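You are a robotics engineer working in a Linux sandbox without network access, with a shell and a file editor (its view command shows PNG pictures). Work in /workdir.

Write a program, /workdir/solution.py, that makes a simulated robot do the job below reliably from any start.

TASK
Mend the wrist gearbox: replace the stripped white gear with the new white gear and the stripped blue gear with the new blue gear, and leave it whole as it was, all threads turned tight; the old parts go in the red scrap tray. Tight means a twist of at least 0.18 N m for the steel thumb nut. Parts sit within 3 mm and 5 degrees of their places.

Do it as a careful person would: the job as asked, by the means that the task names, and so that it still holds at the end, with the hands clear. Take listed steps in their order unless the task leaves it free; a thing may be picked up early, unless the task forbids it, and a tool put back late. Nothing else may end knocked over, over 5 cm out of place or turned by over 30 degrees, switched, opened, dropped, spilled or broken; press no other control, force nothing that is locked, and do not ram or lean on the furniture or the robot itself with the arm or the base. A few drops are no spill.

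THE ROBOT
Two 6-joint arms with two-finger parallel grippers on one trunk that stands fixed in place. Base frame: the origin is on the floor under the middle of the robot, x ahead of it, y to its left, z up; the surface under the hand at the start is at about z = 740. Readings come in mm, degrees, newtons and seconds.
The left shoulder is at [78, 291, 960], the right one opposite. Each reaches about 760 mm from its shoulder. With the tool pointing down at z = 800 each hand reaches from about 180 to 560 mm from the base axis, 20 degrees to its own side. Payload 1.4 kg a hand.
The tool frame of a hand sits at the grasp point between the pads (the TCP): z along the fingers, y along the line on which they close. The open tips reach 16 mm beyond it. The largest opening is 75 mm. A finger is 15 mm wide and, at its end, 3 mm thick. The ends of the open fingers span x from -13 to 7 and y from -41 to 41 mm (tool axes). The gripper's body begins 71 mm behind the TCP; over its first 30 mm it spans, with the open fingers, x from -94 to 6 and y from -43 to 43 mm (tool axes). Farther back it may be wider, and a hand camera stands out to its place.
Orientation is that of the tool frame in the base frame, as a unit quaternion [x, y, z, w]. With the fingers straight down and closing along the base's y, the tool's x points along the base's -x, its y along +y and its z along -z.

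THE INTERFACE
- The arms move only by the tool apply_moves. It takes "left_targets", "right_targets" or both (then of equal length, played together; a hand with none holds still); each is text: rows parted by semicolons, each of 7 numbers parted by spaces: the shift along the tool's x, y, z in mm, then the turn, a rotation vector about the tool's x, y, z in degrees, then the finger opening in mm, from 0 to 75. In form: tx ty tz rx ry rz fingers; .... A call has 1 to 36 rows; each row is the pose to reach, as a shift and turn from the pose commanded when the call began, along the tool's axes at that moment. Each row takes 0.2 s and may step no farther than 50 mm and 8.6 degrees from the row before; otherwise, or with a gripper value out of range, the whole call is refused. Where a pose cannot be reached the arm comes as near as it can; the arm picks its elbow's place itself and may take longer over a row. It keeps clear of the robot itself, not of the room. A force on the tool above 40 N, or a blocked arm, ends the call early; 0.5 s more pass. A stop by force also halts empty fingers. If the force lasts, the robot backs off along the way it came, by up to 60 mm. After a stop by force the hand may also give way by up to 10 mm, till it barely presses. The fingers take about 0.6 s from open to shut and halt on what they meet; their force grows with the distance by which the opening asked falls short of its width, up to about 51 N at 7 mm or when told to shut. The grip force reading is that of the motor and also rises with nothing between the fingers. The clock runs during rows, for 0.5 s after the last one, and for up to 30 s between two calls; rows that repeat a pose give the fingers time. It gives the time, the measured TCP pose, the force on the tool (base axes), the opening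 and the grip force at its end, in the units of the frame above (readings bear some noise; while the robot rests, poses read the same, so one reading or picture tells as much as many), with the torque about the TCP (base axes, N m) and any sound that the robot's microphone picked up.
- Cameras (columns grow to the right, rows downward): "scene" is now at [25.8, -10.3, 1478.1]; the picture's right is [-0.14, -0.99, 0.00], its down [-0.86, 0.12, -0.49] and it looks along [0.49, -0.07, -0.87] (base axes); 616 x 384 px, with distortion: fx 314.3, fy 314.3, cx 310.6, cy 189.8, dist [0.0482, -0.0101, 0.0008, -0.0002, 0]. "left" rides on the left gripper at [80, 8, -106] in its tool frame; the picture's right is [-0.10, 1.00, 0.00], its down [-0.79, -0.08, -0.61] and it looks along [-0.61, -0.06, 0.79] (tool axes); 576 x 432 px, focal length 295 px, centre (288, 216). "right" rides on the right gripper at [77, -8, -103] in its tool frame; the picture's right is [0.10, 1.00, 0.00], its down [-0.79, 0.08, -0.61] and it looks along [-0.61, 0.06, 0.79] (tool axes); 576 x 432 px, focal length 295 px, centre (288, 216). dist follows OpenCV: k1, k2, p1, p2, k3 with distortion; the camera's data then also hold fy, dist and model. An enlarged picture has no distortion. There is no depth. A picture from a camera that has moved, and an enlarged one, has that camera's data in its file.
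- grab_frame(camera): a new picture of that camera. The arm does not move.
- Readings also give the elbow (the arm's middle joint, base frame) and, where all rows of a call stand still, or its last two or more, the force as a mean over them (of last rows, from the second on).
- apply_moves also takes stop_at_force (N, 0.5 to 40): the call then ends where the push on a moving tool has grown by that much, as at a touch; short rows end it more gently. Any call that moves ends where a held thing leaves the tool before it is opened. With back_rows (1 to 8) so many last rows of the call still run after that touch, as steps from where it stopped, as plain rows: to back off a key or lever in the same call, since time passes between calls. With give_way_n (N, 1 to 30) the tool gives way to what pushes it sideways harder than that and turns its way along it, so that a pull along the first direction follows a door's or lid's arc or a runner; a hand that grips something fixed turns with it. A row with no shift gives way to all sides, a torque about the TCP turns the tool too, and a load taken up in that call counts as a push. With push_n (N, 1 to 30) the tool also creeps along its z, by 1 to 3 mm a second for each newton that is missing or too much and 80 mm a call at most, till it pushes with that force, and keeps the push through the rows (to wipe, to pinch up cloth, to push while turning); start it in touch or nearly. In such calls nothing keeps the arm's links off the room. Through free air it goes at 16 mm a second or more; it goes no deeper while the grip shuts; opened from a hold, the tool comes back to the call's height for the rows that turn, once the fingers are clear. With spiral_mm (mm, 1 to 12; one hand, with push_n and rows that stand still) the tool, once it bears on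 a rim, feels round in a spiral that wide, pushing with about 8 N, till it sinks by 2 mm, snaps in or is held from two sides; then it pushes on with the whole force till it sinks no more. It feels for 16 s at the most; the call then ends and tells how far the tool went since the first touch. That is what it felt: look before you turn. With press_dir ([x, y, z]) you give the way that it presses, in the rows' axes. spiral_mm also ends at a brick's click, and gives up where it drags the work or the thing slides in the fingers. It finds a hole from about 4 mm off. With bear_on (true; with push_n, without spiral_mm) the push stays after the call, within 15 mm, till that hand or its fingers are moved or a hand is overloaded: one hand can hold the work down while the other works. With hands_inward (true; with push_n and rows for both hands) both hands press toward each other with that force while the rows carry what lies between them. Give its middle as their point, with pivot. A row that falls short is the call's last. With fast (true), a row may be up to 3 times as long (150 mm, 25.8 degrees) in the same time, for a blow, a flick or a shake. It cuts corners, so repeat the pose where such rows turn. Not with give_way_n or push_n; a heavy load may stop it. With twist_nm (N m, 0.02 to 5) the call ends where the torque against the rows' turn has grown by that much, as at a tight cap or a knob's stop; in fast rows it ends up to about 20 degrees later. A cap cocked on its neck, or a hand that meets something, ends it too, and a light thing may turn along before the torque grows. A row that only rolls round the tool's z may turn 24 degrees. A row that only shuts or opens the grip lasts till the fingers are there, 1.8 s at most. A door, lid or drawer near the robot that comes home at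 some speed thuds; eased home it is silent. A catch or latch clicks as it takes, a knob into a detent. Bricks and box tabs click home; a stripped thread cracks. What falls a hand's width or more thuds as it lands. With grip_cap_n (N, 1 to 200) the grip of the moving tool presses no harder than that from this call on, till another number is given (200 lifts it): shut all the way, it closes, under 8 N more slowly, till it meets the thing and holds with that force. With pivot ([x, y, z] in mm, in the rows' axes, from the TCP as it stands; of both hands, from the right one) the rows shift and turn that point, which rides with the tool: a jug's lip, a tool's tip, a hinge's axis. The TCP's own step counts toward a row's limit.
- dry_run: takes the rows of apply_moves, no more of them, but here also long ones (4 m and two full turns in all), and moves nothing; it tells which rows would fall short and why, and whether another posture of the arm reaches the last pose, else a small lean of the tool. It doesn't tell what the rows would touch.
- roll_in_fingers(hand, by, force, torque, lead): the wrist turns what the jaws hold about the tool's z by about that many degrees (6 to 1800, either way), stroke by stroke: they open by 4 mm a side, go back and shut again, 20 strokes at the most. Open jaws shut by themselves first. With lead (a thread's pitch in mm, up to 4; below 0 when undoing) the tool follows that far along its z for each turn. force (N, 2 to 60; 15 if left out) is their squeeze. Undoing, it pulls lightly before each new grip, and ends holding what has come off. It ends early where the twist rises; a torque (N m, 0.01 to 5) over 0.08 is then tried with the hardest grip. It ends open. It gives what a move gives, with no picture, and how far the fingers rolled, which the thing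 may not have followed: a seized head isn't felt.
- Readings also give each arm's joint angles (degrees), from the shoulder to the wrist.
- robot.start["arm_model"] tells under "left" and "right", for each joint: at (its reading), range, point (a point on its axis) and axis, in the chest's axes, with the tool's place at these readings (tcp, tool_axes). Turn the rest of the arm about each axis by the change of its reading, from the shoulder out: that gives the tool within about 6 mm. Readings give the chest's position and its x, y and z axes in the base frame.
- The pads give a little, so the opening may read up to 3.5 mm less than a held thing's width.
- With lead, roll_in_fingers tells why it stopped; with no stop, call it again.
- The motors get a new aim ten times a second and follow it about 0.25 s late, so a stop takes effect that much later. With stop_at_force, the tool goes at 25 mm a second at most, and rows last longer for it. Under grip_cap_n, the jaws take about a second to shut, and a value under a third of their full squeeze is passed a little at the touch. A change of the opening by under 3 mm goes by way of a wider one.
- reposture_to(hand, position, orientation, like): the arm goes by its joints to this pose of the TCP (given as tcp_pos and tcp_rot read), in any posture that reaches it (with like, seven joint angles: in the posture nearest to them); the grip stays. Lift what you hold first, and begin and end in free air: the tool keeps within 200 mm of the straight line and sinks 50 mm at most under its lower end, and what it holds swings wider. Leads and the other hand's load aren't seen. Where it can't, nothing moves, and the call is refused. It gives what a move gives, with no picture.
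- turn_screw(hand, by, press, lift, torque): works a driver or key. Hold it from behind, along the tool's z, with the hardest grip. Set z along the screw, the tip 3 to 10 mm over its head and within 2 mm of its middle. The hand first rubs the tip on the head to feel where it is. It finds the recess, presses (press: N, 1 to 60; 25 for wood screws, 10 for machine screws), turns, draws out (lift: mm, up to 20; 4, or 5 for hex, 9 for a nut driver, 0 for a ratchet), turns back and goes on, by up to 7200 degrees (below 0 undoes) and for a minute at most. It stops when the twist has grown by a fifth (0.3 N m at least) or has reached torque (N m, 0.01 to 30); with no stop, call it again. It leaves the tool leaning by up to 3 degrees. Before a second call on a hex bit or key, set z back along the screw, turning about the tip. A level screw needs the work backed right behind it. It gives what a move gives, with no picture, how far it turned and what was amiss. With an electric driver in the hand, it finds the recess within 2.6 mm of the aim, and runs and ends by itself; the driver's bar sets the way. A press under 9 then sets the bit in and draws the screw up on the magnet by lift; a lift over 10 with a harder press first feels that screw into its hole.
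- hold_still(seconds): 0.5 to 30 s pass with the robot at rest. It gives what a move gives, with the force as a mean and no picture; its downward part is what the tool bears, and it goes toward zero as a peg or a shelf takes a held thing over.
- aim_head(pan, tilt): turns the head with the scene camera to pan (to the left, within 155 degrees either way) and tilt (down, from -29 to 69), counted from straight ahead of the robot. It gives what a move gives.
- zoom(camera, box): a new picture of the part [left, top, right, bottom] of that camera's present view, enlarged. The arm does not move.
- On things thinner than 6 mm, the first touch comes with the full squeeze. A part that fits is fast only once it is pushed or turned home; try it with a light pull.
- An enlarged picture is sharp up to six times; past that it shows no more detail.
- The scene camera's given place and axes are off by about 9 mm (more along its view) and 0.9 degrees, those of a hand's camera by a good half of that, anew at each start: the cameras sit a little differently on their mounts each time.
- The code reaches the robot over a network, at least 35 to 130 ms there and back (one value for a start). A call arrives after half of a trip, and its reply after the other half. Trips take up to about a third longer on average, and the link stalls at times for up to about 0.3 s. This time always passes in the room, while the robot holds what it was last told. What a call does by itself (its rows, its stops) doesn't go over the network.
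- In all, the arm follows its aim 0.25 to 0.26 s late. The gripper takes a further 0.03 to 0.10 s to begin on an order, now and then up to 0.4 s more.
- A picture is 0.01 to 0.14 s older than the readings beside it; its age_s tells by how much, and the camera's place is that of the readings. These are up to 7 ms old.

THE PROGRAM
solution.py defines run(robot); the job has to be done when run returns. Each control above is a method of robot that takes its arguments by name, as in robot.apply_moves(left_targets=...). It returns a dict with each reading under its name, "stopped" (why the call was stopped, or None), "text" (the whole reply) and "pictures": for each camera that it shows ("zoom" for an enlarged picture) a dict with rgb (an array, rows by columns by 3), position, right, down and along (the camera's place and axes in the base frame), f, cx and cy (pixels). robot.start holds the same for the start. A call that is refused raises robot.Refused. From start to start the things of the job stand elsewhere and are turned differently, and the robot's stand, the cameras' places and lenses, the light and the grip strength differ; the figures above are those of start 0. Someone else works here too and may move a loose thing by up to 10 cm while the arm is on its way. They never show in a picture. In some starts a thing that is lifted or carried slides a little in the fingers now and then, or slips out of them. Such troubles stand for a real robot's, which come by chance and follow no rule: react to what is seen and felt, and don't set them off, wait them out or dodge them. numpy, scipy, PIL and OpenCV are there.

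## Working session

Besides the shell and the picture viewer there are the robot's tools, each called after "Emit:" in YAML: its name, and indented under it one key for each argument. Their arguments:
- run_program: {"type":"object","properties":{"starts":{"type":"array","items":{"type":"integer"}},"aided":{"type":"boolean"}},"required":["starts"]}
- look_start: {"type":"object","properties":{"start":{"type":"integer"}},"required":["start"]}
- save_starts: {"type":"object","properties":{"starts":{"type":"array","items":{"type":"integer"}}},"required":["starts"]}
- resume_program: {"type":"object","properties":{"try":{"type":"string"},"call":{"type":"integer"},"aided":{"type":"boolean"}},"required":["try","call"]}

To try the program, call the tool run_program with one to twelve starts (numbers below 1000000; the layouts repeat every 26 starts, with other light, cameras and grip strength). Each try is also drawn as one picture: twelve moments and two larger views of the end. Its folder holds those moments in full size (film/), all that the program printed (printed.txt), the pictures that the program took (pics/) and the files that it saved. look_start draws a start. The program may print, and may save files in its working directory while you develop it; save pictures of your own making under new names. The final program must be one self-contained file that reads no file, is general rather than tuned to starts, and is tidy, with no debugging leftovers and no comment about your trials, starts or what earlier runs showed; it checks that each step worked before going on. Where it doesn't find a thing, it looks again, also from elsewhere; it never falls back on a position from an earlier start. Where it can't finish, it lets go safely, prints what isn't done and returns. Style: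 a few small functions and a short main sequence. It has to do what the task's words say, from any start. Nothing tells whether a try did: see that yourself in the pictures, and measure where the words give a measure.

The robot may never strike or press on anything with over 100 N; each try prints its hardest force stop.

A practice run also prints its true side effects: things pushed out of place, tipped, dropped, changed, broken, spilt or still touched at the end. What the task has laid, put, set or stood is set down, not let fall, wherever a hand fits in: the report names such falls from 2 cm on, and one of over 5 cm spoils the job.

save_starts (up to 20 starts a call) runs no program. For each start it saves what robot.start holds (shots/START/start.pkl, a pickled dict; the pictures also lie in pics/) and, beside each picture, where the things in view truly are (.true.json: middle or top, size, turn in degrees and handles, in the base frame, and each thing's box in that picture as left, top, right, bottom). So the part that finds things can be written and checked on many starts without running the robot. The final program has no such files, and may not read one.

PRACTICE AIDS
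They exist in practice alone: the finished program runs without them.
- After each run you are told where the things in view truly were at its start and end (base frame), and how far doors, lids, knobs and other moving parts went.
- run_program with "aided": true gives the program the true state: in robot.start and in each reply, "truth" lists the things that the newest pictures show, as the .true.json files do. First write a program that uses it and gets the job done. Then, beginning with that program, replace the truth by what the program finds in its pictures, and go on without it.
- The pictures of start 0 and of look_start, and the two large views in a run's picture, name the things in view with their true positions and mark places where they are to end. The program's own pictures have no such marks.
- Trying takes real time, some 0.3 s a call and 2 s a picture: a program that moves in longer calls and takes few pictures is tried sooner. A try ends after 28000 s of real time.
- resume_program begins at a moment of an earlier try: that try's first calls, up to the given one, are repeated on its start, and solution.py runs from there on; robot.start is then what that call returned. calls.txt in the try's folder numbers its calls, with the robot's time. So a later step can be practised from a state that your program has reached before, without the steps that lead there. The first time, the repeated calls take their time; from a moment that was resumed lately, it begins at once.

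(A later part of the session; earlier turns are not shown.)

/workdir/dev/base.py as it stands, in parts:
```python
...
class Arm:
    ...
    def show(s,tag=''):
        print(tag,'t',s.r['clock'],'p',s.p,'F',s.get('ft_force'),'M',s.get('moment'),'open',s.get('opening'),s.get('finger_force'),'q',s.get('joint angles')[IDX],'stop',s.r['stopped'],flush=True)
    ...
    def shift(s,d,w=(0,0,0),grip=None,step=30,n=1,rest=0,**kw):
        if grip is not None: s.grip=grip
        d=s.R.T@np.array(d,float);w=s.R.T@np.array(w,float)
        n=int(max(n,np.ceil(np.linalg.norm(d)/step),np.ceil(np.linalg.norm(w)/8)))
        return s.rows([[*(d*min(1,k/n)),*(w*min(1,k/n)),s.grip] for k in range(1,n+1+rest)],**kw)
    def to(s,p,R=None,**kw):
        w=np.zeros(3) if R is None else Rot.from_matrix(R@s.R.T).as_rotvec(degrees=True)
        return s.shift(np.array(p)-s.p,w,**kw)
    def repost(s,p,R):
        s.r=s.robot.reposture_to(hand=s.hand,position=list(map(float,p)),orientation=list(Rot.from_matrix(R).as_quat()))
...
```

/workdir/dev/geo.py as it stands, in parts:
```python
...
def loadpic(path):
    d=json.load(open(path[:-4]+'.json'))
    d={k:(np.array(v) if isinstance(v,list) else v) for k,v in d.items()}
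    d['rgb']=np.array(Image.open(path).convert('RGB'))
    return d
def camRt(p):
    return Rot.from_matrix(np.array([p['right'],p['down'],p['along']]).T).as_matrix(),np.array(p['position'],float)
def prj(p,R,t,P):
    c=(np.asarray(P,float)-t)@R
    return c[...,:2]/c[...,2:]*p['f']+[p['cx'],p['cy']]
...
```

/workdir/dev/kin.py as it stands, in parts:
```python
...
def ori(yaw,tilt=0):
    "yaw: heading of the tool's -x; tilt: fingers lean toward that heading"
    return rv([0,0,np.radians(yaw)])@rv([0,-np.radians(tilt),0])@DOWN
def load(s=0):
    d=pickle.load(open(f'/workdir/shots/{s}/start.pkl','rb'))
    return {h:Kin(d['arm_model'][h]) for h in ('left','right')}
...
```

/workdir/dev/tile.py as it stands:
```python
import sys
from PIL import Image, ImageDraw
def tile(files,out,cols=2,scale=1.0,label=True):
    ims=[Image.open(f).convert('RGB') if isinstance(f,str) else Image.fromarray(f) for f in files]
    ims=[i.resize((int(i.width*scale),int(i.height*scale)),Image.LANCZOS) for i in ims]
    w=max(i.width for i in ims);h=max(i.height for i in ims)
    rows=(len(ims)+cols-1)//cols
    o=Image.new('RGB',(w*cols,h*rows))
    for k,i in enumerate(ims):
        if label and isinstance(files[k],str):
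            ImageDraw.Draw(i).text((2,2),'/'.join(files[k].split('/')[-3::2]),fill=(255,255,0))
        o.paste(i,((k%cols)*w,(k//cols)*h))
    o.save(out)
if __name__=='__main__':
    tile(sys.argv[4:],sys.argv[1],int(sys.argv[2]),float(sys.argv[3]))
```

View /workdir/dev/t.png

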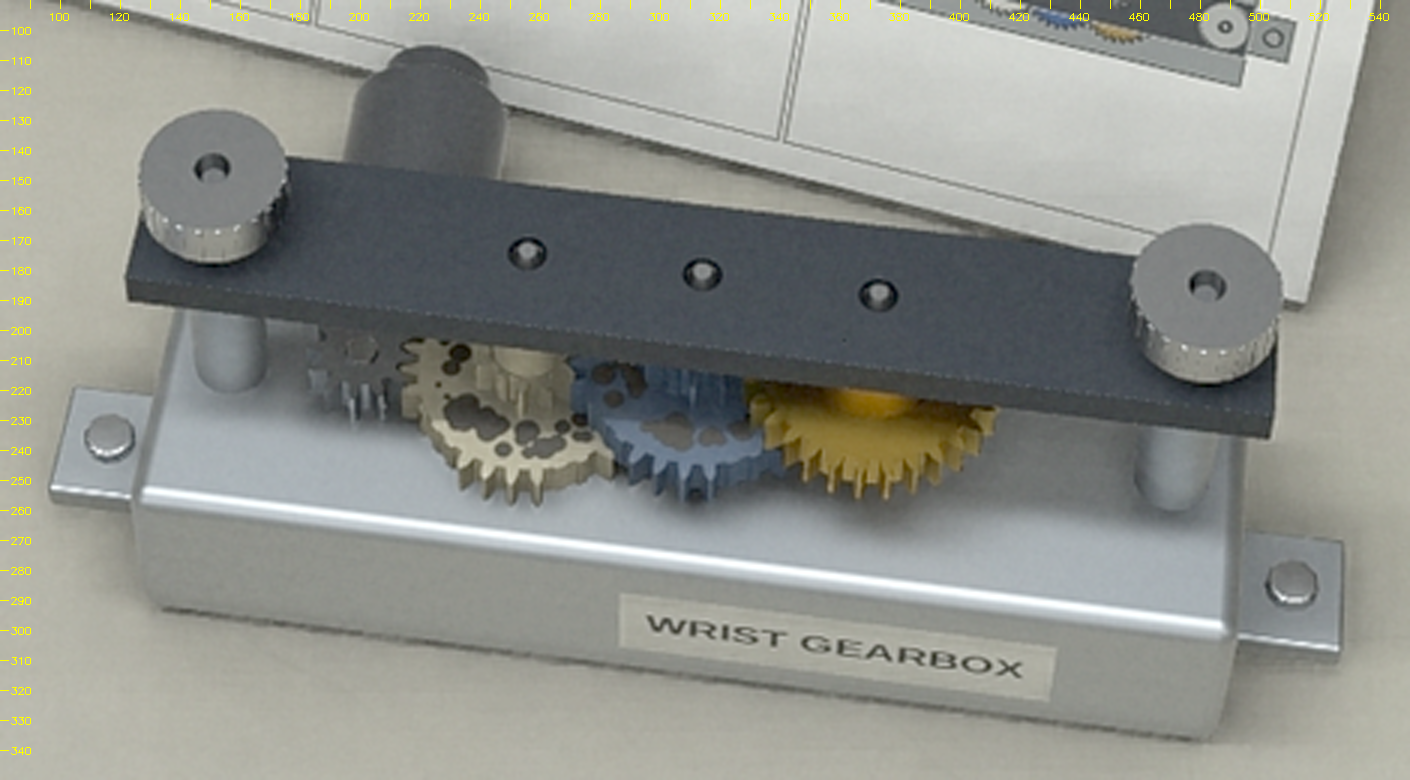

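```bash
cd /workdir; cat > dev/fit0.py <<'E'
import sys;sys.path.insert(0,'/workdir/dev')
from geo import *
# manual bundle: gearbox frame origin (490,50,740)
O=np.array([490,50,740.])
sc=loadpic('runs/005_start0/pics/010_zoom.png')
f3=lambda x,y:(80+x/3,90+y/3)
known=[((0,88,103),f3(212.5,169)),((0,-88,103),f3(1207,287)),((-15,102,88),f3(127,275)),((-15,102,80),f3(128,300)),((-15,-102,88),f3(1274,410)),((-15,-102,80),f3(1270,438)),
((0,31.5,88),f3(527,253)),((0,0,88),f3(702,274)),((0,-31.5,88),f3(878,295))]
R,t=camRt(sc);t=t-O
P=np.array([k[0] for k in known],float);U=np.array([k[1] for k in known])
def pose(x): return Rot.from_rotvec(x[:3]).as_matrix()@R,t+x[3:]
r=least_squares(lambda x:np.r_[(prj(sc,*pose(x),P)-U).ravel()/0.5,x[:3]/0.01,x[3:]/6],np.zeros(6))
print(r.x,r.fun)
R,t=pose(r.x)
def hit(uv,axis,val):
    d=R@np.array([(uv[0]-sc['cx'])/sc['f'],(uv[1]-sc['cy'])/sc['f'],1]);return t+d*(val-t[axis])/d[axis]
for n,uv in dict(fl=(162,608),fr=(1212,738),lugLbf=(49,503),lugRbf=(1338,661)).items(): print(n,hit(f3(*uv),2,0))
for n,uv in dict(l1=(620,594),l2=(1055,646),l3=(1049,700),l4=(619,646),hl=(145,497),hr=(1228,630)).items(): print(n,hit(f3(*uv),0,-30))
for n,uv in dict(a=(73,387),b=(49,487),c=(1343,542),d=(1340,650),s1=(110,434),s2=(1292,581)).items(): print(n,hit(f3(*uv),2,4))
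for n,uv in dict(p1=(230,392),p2=(1173,510)).items(): print(n,hit(f3(*uv),2,40))
E
python3 dev/fit0.py
```

```text
[ 0.   -0.    0.    0.91  0.76  4.3 ] [ 0.62 -0.74 -0.38 -1.95 -1.25  0.78  0.22  0.77  0.15  2.38 -0.79  0.1   0.7  -0.23  0.41 -0.5   0.34 -0.65  0.2  -0.42  0.21  0.15  0.13  0.72]
fl [-31.03  97.95   0.  ]
fr [ -30.41 -101.33    0.  ]
lugLbf [-11.62 124.2    0.  ]
lugRbf [ -11.04 -124.21    0.  ]
l1 [-30.    10.3   24.83]
l2 [-30.   -69.94  25.7 ]
l3 [-30.   -70.46   5.74]
l4 [-30.    10.29   5.63]
hl [-30.    98.78  38.4 ]
hr [-30.   -99.98  38.97]
a [ 12.32 124.28   4.  ]
b [-10.45 124.11   4.  ]
c [  12.34 -124.1     4.  ]
d [ -10.97 -124.07    4.  ]
s1 [  2.84 114.86   4.  ]
s2 [   2.5  -114.68    4.  ]
p1 [-6.6  87.22 40.  ]
p2 [ -7.26 -88.92  40.  ]
```

View /workdir/dev/t2.png

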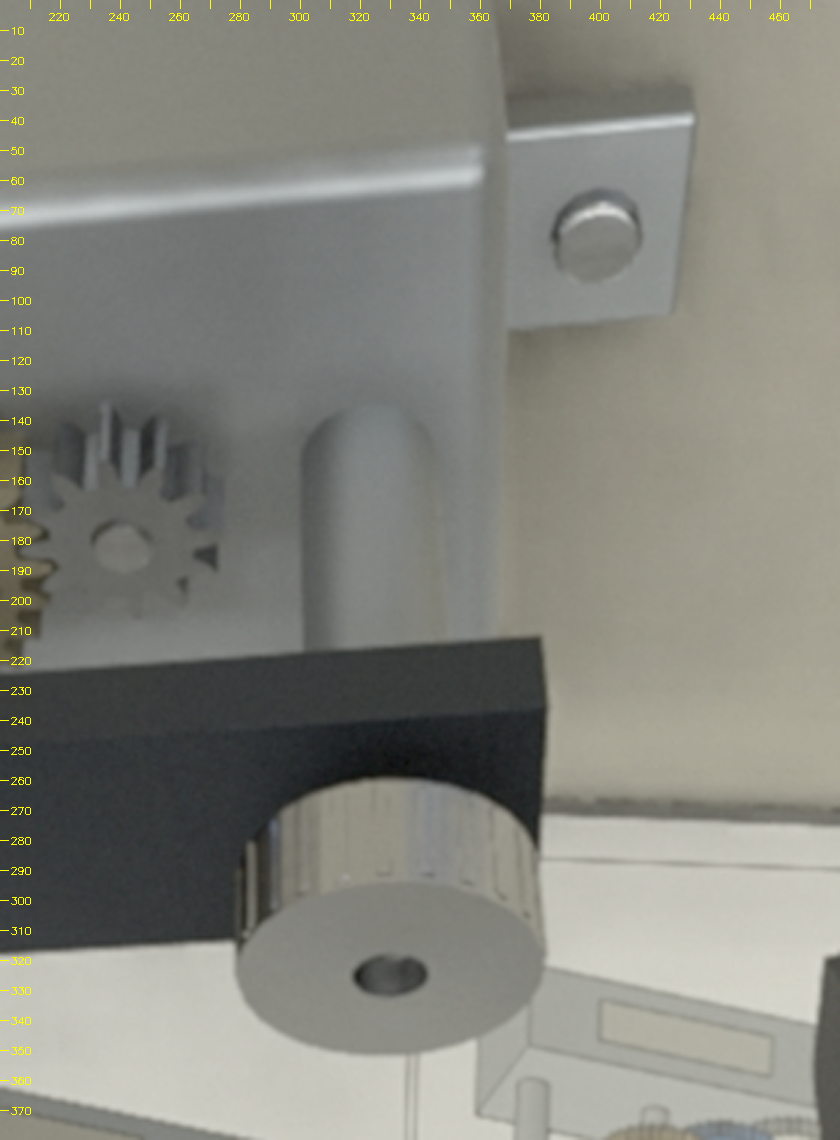

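```bash
cd /workdir; python3 dev/tile.py dev/t.png 5 0.62 $(for s in $(seq 0 29); do echo shots/$s/pics/000_scene.png; done)
```

```text
(no output)
```

View /workdir/dev/t.png

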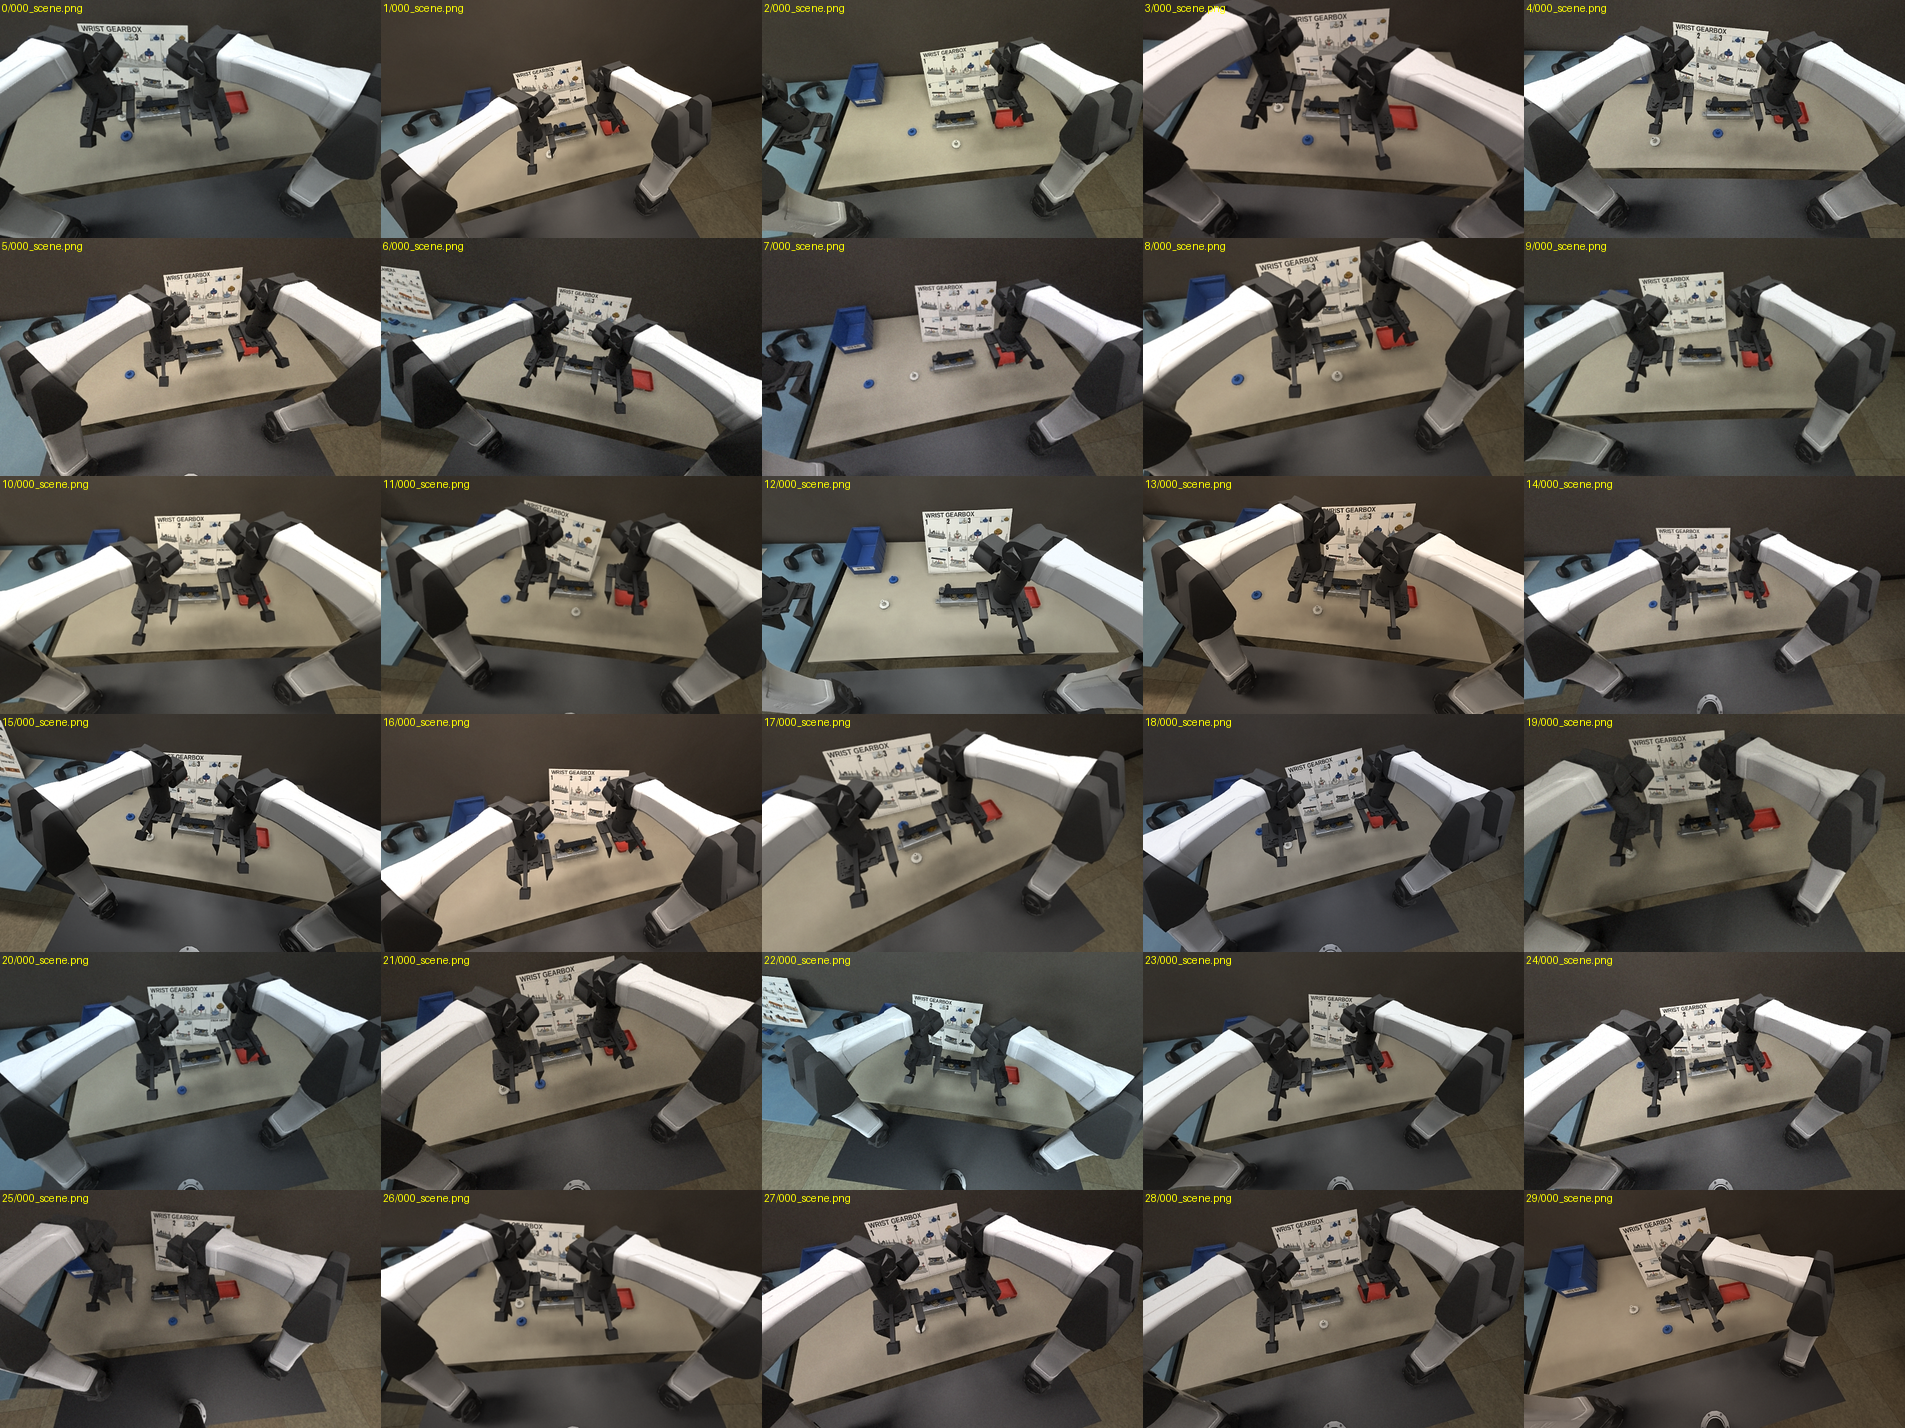

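```bash
cd /workdir; cat > dev/cams.py <<'E'
import sys;sys.path.insert(0,'/workdir/dev')
from geo import *
import pickle
np.set_printoptions(precision=2)
for s in range(0,40,1):
    d=pickle.load(open(f'shots/{s}/start.pkl','rb'))
    o=f'{s:2d} '
    for h in('left','right'):
        p=d['pictures'][h];R=Rot.from_quat(d[h+'_tcp_rot']).as_matrix();t=np.array(d[h+'_tcp_pos'])
        o+=f"{np.round(R.T@(p['position']-t))} {R.T@p['along']} {(R.T@p['right'])[1]:.2f} f{p['f']:.0f} {p['rgb'].shape[:2]} {'dist' in p}| "
    p=d['pictures']['scene']
    print(o,np.round(p['position']),p['f'],p['rgb'].shape[:2])
E
python3 dev/cams.py
```

```text
 0 [  79.    8. -105.] [-0.61 -0.06  0.79] 1.00 f295 (432, 576) False| [  78.   -8. -103.] [-0.61  0.06  0.79] 1.00 f295 (432, 576) False|  [  26.  -10. 1478.] 314.3 (384, 616)
 1 [  80.    8. -106.] [-0.61 -0.06  0.79] 1.00 f295 (432, 576) False| [  78.   -7. -103.] [-0.61  0.06  0.79] 1.00 f295 (432, 576) False|  [  36.  -20. 1491.] 237.2 (384, 616)
 2 [  80.    9. -105.] [-0.61 -0.06  0.79] 1.00 f295 (432, 576) False| [  79.   -7. -106.] [-0.61  0.06  0.79] 1.00 f295 (432, 576) False|  [  33.   -7. 1486.] 258.3 (384, 616)
 3 [  80.    8. -105.] [-0.61 -0.06  0.79] 1.00 f295 (432, 576) False| [  79.   -7. -105.] [-0.61  0.06  0.79] 1.00 f295 (432, 576) False|  [  29.    4. 1480.] 310.5 (384, 616)
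 4 [  80.    8. -105.] [-0.61 -0.06  0.79] 1.00 f295 (432, 576) False| [  79.   -8. -106.] [-0.61  0.06  0.79] 1.00 f295 (432, 576) False|  [  28.   -0. 1479.] 293.5 (384, 616)
 5 [  80.    8. -105.] [-0.61 -0.06  0.79] 1.00 f295 (432, 576) False| [  80.   -7. -105.] [-0.61  0.06  0.79] 1.00 f295 (432, 576) False|  [  30.  -13. 1483.] 258.9 (384, 616)
 6 [  79.    7. -105.] [-0.61 -0.06  0.79] 1.00 f295 (432, 576) False| [  80.   -8. -106.] [-0.61  0.06  0.79] 1.00 f295 (432, 576) False|  [  32.   16. 1486.] 243.2 (384, 616)
 7 [  80.    7. -105.] [-0.61 -0.06  0.79] 1.00 f295 (432, 576) False| [  80.   -8. -106.] [-0.61  0.06  0.79] 1.00 f295 (432, 576) False|  [  33.  -16. 1486.] 267.2 (384, 616)
 8 [  80.    8. -105.] [-0.61 -0.06  0.79] 1.00 f295 (432, 576) False| [  81.   -7. -105.] [-0.61  0.06  0.79] 1.00 f295 (432, 576) False|  [  26.  -13. 1479.] 312.4 (384, 616)
 9 [  79.    8. -106.] [-0.61 -0.06  0.79] 1.00 f295 (432, 576) False| [  79.   -8. -106.] [-0.61  0.06  0.79] 1.00 f295 (432, 576) False|  [  33.   -1. 1484.] 265.5 (384, 616)
10 [  80.    8. -105.] [-0.61 -0.06  0.79] 1.00 f295 (432, 576) False| [  80.   -7. -106.] [-0.61  0.06  0.79] 1.00 f295 (432, 576) False|  [  31.   -3. 1483.] 268.0 (384, 616)
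11 [  79.    8. -105.] [-0.61 -0.06  0.79] 1.00 f295 (432, 576) False| [  79.   -8. -106.] [-0.61  0.06  0.79] 1.00 f295 (432, 576) False|  [  28.    9. 1480.] 273.8 (384, 616)
12 [  79.    8. -105.] [-0.61 -0.06  0.79] 1.00 f295 (432, 576) False| [  79.   -8. -106.] [-0.61  0.06  0.79] 1.00 f295 (432, 576) False|  [  33.   -3. 1484.] 288.2 (384, 616)
13 [  80.    8. -105.] [-0.61 -0.06  0.79] 1.00 f295 (432, 576) False| [  80.   -7. -106.] [-0.61  0.06  0.79] 1.00 f295 (432, 576) False|  [  29.    8. 1481.] 282.2 (384, 616)
14 [  80.    8. -105.] [-0.61 -0.06  0.79] 1.00 f295 (432, 576) False| [  79.   -8. -106.] [-0.61  0.06  0.79] 1.00 f295 (432, 576) False|  [  29.  -10. 1481.] 228.2 (384, 616)
15 [  80.    7. -105.] [-0.61 -0.06  0.79] 1.00 f295 (432, 576) False| [  80.   -7. -105.] [-0.61  0.06  0.79] 1.00 f295 (432, 576) False|  [  29.   12. 1482.] 262.9 (384, 616)
16 [  79.    8. -105.] [-0.61 -0.06  0.79] 1.00 f295 (432, 576) False| [  80.   -8. -106.] [-0.61  0.06  0.79] 1.00 f295 (432, 576) False|  [  35.  -20. 1490.] 280.3 (384, 616)
17 [  79.    8. -105.] [-0.61 -0.06  0.79] 1.00 f295 (432, 576) False| [  79.   -8. -105.] [-0.61  0.06  0.79] 1.00 f295 (432, 576) False|  [  22.  -32. 1480.] 312.7 (384, 616)
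18 [  79.    7. -105.] [-0.61 -0.06  0.79] 1.00 f295 (432, 576) False| [  80.   -8. -106.] [-0.61  0.06  0.79] 1.00 f295 (432, 576) False|  [  28.  -20. 1482.] 255.2 (384, 616)
19 [  79.    8. -105.] [-0.61 -0.06  0.79] 1.00 f295 (432, 576) False| [  79.   -8. -105.] [-0.61  0.06  0.79] 1.00 f295 (432, 576) False|  [  28.  -13. 1480.] 289.8 (384, 616)
20 [  79.    8. -105.] [-0.61 -0.06  0.79] 1.00 f295 (432, 576) False| [  79.   -8. -106.] [-0.61  0.06  0.79] 1.00 f295 (432, 576) False|  [  27.  -15. 1480.] 260.0 (384, 616)
21 [  79.    8. -105.] [-0.61 -0.06  0.79] 1.00 f295 (432, 576) False| [  80.   -8. -106.] [-0.61  0.06  0.79] 1.00 f295 (432, 576) False|  [  23.  -17. 1477.] 297.1 (384, 616)
22 [  80.    7. -105.] [-0.61 -0.06  0.79] 1.00 f295 (432, 576) False| [  80.   -8. -105.] [-0.61  0.06  0.79] 1.00 f295 (432, 576) False|  [  30.   10. 1482.] 230.8 (384, 616)
23 [  80.    8. -105.] [-0.61 -0.06  0.79] 1.00 f295 (432, 576) False| [  80.   -7. -105.] [-0.61  0.06  0.79] 1.00 f295 (432, 576) False|  [  28.  -13. 1480.] 239.5 (384, 616)
24 [  80.    8. -105.] [-0.61 -0.06  0.79] 1.00 f295 (432, 576) False| [  80.   -7. -106.] [-0.61  0.06  0.79] 1.00 f295 (432, 576) False|  [  29.  -15. 1482.] 238.1 (384, 616)
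25 [  80.    8. -105.] [-0.61 -0.06  0.79] 1.00 f295 (432, 576) False| [  79.   -8. -106.] [-0.61  0.06  0.79] 1.00 f295 (432, 576) False|  [  24.   -8. 1476.] 246.2 (384, 616)
26 [  79.    8. -105.] [-0.61 -0.06  0.79] 1.00 f295 (432, 576) False| [  80.   -9. -105.] [-0.61  0.06  0.79] 1.00 f295 (432, 576) False|  [  28.   -4. 1480.] 290.0 (384, 616)
27 [  80.    7. -105.] [-0.61 -0.06  0.79] 1.00 f295 (432, 576) False| [  80.   -7. -105.] [-0.61  0.06  0.79] 1.00 f295 (432, 576) False|  [  26.  -21. 1480.] 286.6 (384, 616)
28 [  79.    7. -105.] [-0.61 -0.06  0.79] 1.00 f295 (432, 576) False| [  80.   -8. -106.] [-0.61  0.06  0.79] 1.00 f295 (432, 576) False|  [  26.  -18. 1479.] 265.2 (384, 616)
29 [  79.    8. -105.] [-0.61 -0.06  0.79] 1.00 f295 (432, 576) False| [  79.   -8. -106.] [-0.61  0.06  0.79] 1.00 f295 (432, 576) False|  [  24.  -18. 1478.] 265.7 (384, 616)
30 [  80.    7. -105.] [-0.61 -0.06  0.79] 1.00 f295 (432, 576) False| [  80.   -7. -106.] [-0.61  0.06  0.79] 1.00 f295 (432, 576) False|  [  25.  -12. 1477.] 255.1 (384, 616)
31 [  80.    7. -105.] [-0.61 -0.06  0.79] 1.00 f295 (432, 576) False| [  80.   -7. -106.] [-0.61  0.06  0.79] 1.00 f295 (432, 576) False|  [  25.  -33. 1484.] 252.9 (384, 616)
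32 [  79.    7. -105.] [-0.61 -0.06  0.79] 1.00 f295 (432, 576) False| [  80.   -8. -105.] [-0.61  0.06  0.79] 1.00 f295 (432, 576) False|  [  38.    9. 1492.] 235.3 (384, 616)
33 [  79.    8. -105.] [-0.61 -0.06  0.79] 1.00 f295 (432, 576) False| [  79.   -8. -106.] [-0.61  0.06  0.79] 1.00 f295 (432, 576) False|  [  32.   -3. 1484.] 304.8 (384, 616)
34 [  79.    8. -105.] [-0.61 -0.06  0.79] 1.00 f295 (432, 576) False| [  79.   -8. -106.] [-0.61  0.06  0.79] 1.00 f295 (432, 576) False|  [  31.    5. 1483.] 277.0 (384, 616)
35 [  80.    8. -105.] [-0.61 -0.06  0.79] 1.00 f295 (432, 576) False| [  80.   -7. -106.] [-0.61  0.06  0.79] 1.00 f295 (432, 576) False|  [  28.    0. 1480.] 283.1 (384, 616)
36 [  80.    7. -105.] [-0.61 -0.06  0.79] 1.00 f295 (432, 576) False| [  80.   -7. -105.] [-0.61  0.06  0.79] 1.00 f295 (432, 576) False|  [  32.   -3. 1484.] 298.1 (384, 616)
37 [  80.    8. -106.] [-0.61 -0.06  0.79] 1.00 f295 (432, 576) False| [  80.   -7. -106.] [-0.61  0.06  0.79] 1.00 f295 (432, 576) False|  [  14.  -10. 1468.] 244.4 (384, 616)
38 [  79.    8. -105.] [-0.61 -0.06  0.79] 1.00 f295 (432, 576) False| [  79.   -8. -106.] [-0.61  0.06  0.79] 1.00 f295 (432, 576) False|  [  39.  -19. 1495.] 285.5 (384, 616)
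39 [  80.    8. -106.] [-0.61 -0.06  0.79] 1.00 f295 (432, 576) False| [  79.   -8. -106.] [-0.61  0.06  0.79] 1.00 f295 (432, 576) False|  [  38.    5. 1491.] 227.0 (384, 616)
```

```bash
cd /workdir; cat > solution.py <<'E'
import sys,os,time
sys.path.insert(0,'/workdir/dev')
from base import *
def run(robot):
    L=Arm(robot,'left');Rr=Arm(robot,'right')
    Rr.repost([250,-420,1000],ori(0))
    log=[]
    def snap(tag):
        L.show(tag)
        pic=robot.grab_frame(camera='left')['pictures']['left']
        log.append((tag,{k:v for k,v in L.r.items() if k!='pictures'},pic))
    def still(t=0.5):
        L.r=robot.hold_still(seconds=t)
    L.to([480,50,870],ori(0,25));snap('to')
    for i in range(3):
        still();snap('still')
    for i in range(3):
        L.shift([0,0,0]);snap('zero')
    still();snap('still')
    for i in range(2):
        L.shift([0,0,0],rest=4);snap('zero rest')
    for ax in range(3):
        for sg in (1,-1):
            for i in range(4):
                L.shift(np.eye(3)[ax]*sg*1.0,rest=2);snap(f'ax{ax} {sg}')
    for i in range(4):
        L.shift([0,0,-2],stop_at_force=5);snap('down saf')
    pickle.dump(log,open('log.pkl','wb'))
E
```

```text
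(no output)
```

Emit:
run_program:
  starts: [0]

```text
start 0: the program ran to its end; ended at 51 s after 77 calls; force stops 0; side effects: none; picture: runs/007_start0/film.png
truly, at the start (base frame, mm): white gear middle [495.0, 230.0, 759.0], turned -79.0 degrees; blue gear middle [401.0, 212.0, 755.0], turned -150.0 degrees; brass gear middle [490.0, 18.0, 809.0], turned -90.0 degrees; bearing bar middle [490.0, 50.0, 824.0], turned -90.0 degrees; steel thumb nut middle [490.0, 138.0, 835.0], turned -90.0 degrees; steel thumb nut middle [490.0, -38.0, 835.0], turned -90.0 degrees; stripped white gear middle [490.0, 82.0, 800.0], turned -90.0 degrees; stripped blue gear middle [490.0, 50.0, 804.0], turned -90.0 degrees; red scrap tray top [490.0, -240.0, 744.0], turned -90.0 degrees; red scrap tray middle [490.0, -240.0, 754.0], turned -90.0 degrees; leaflet middle [683.0, 128.0, 873.0], turned -99.0 degrees
truly, at the end (base frame, mm): white gear middle [495.0, 230.0, 759.0], turned -79.0 degrees; blue gear middle [401.0, 212.0, 755.0], turned -150.0 degrees; brass gear middle [490.0, 18.0, 809.0], turned -90.0 degrees; bearing bar middle [490.0, 50.0, 824.0], turned -90.0 degrees; steel thumb nut middle [490.0, 138.0, 835.0], turned -90.0 degrees; steel thumb nut middle [490.0, -38.0, 835.0], turned -90.0 degrees; stripped white gear middle [490.0, 82.0, 800.0], turned -90.0 degrees; stripped blue gear middle [490.0, 50.0, 804.0], turned -90.0 degrees; red scrap tray top [490.0, -240.0, 744.0], turned -90.0 degrees; leaflet middle [683.0, 128.0, 873.0], turned -99.0 degrees; red scrap tray middle [490.0, -240.0, 754.0], turned -90.0 degrees
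.2 -0.9  0.2] M [-0.01  0.    0.02] open 75.1 0.0 q [ 32.5  39.9  76.4  42.6 103.2  30.1] stop None
ax1 1 t 31.5 p [478.8  54.  868.7] F [ 2.7 -2.   0. ] M [-0.03  0.01 -0.01] open 75.1 0.1 q [ 32.4  39.6  77.   42.2 103.2  30.1] stop None
ax1 -1 t 32.8 p [480.2  52.9 870.4] F [-1.4  0.5  0.4] M [-0.02 -0.01  0.04] open 75.1 0.1 q [ 32.4  39.7  76.5  42.4 103.2  30. ] stop None
ax1 -1 t 34.2 p [480.2  51.7 870.8] F [-1.7  0.3 -0.4] M [-0.01  0.04 -0.02] open 75.1 0.1 q [ 32.5  39.7  76.4  42.4 103.2  30.1] stop None
ax1 -1 t 35.5 p [480.   50.5 871.2] F [-2.9  2.3  0.1] M [ 0.02  0.03 -0.01] open 75.1 0.0 q [ 32.6  39.8  76.1  42.6 103.2  30.1] stop None
ax1 -1 t 36.8 p [480.1  50.3 870.7] F [-2.   1.6 -1. ] M [-0.05  0.   -0.01] open 75.1 0.1 q [ 32.7  39.9  76.1  42.6 103.2  30.1] stop None
ax2 1 t 38.2 p [480.2  48.8 872.5] F [-1.7  1.8  1. ] M [-0.03 -0.02  0.  ] open 75.1 0.1 q [ 32.8  40.   75.6  42.9 103.2  30.2] stop None
ax2 1 t 39.5 p [480.7  48.4 873.1] F [-2.6  2.2 -0.1] M [-0.01  0.    0.01] open 75.1 0.1 q [ 32.8  40.1  75.3  43.1 103.2  30.2] stop None
ax2 1 t 40.9 p [480.6  48.9 873.1] F [ 0.9 -0.9 -0.3] M [-0.01 -0.04 -0.01] open 75.1 0.1 q [ 32.8  40.   75.4  43.1 103.2  30.2] stop None
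ax2 1 t 42.2 p [481.   49.6 873.7] F [-2.1  1.1 -0.4] M [-0.03  0.01 -0.03] open 75.1 0.1 q [ 32.7  40.1  75.2  43.4 103.2  30.2] stop None
ax2 -1 t 43.5 p [481.   49.6 873.7] F [-0.9  0.7 -0.7] M [-0.08 -0.01 -0.02] open 75.1 0.1 q [ 32.7  40.1  75.2  43.4 103.2  30.2] stop None
ax2 -1 t 44.9 p [480.1  49.4 872.5] F [ 1.3 -0.2  1. ] M [ 0.01  0.02 -0.03] open 75.1 0.0 q [ 32.8  40.   75.4  43.3 103.2  30.2] stop None
ax2 -1 t 46.2 p [479.8  49.4 872. ] F [ 1.4 -0.1  0.8] M [-0.02  0.02 -0.01] open 75.1 0.1 q [ 32.8  40.1  75.6  43.2 103.2  30.2] stop None
ax2 -1 t 47.5 p [480.4  50.1 870.5] F [ 0.2 -0.8  1. ] M [-0.02  0.01  0.01] open 75.1 0.1 q [ 32.7  40.1  75.7  42.8 103.2  30.2] stop None
down saf t 48.4 p [480.3  49.7 868.7] F [-0.8 -0.3  1. ] M [-0.01  0.   -0.01] open 75.1 0.1 q [ 32.7  40.2  76.1  42.4 103.2  30.2] stop None
down saf t 49.4 p [479.7  49.6 866.7] F [ 0.  -0.1  1.6] M [-0.03  0.03  0.01] open 75.1 0.1 q [ 32.7  40.3  76.4  42.1 103.2  30.2] stop None
down saf t 50.4 p [480.2  49.4 864.9] F [ 0.2 -0.2  1.3] M [ 0.01  0.03 -0.02] open 75.1 0.1 q [ 32.7  40.5  76.5  41.7 103.2  30.2] stop None
down saf t 51.3 p [479.7  49.7 862.9] F [ 0.2 -0.3  0.5] M [-0.01  0.02 -0.01] open 75.1 0.1 q [ 32.8  40.5  76.9  41.3 103.2  30.2] stop None
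```

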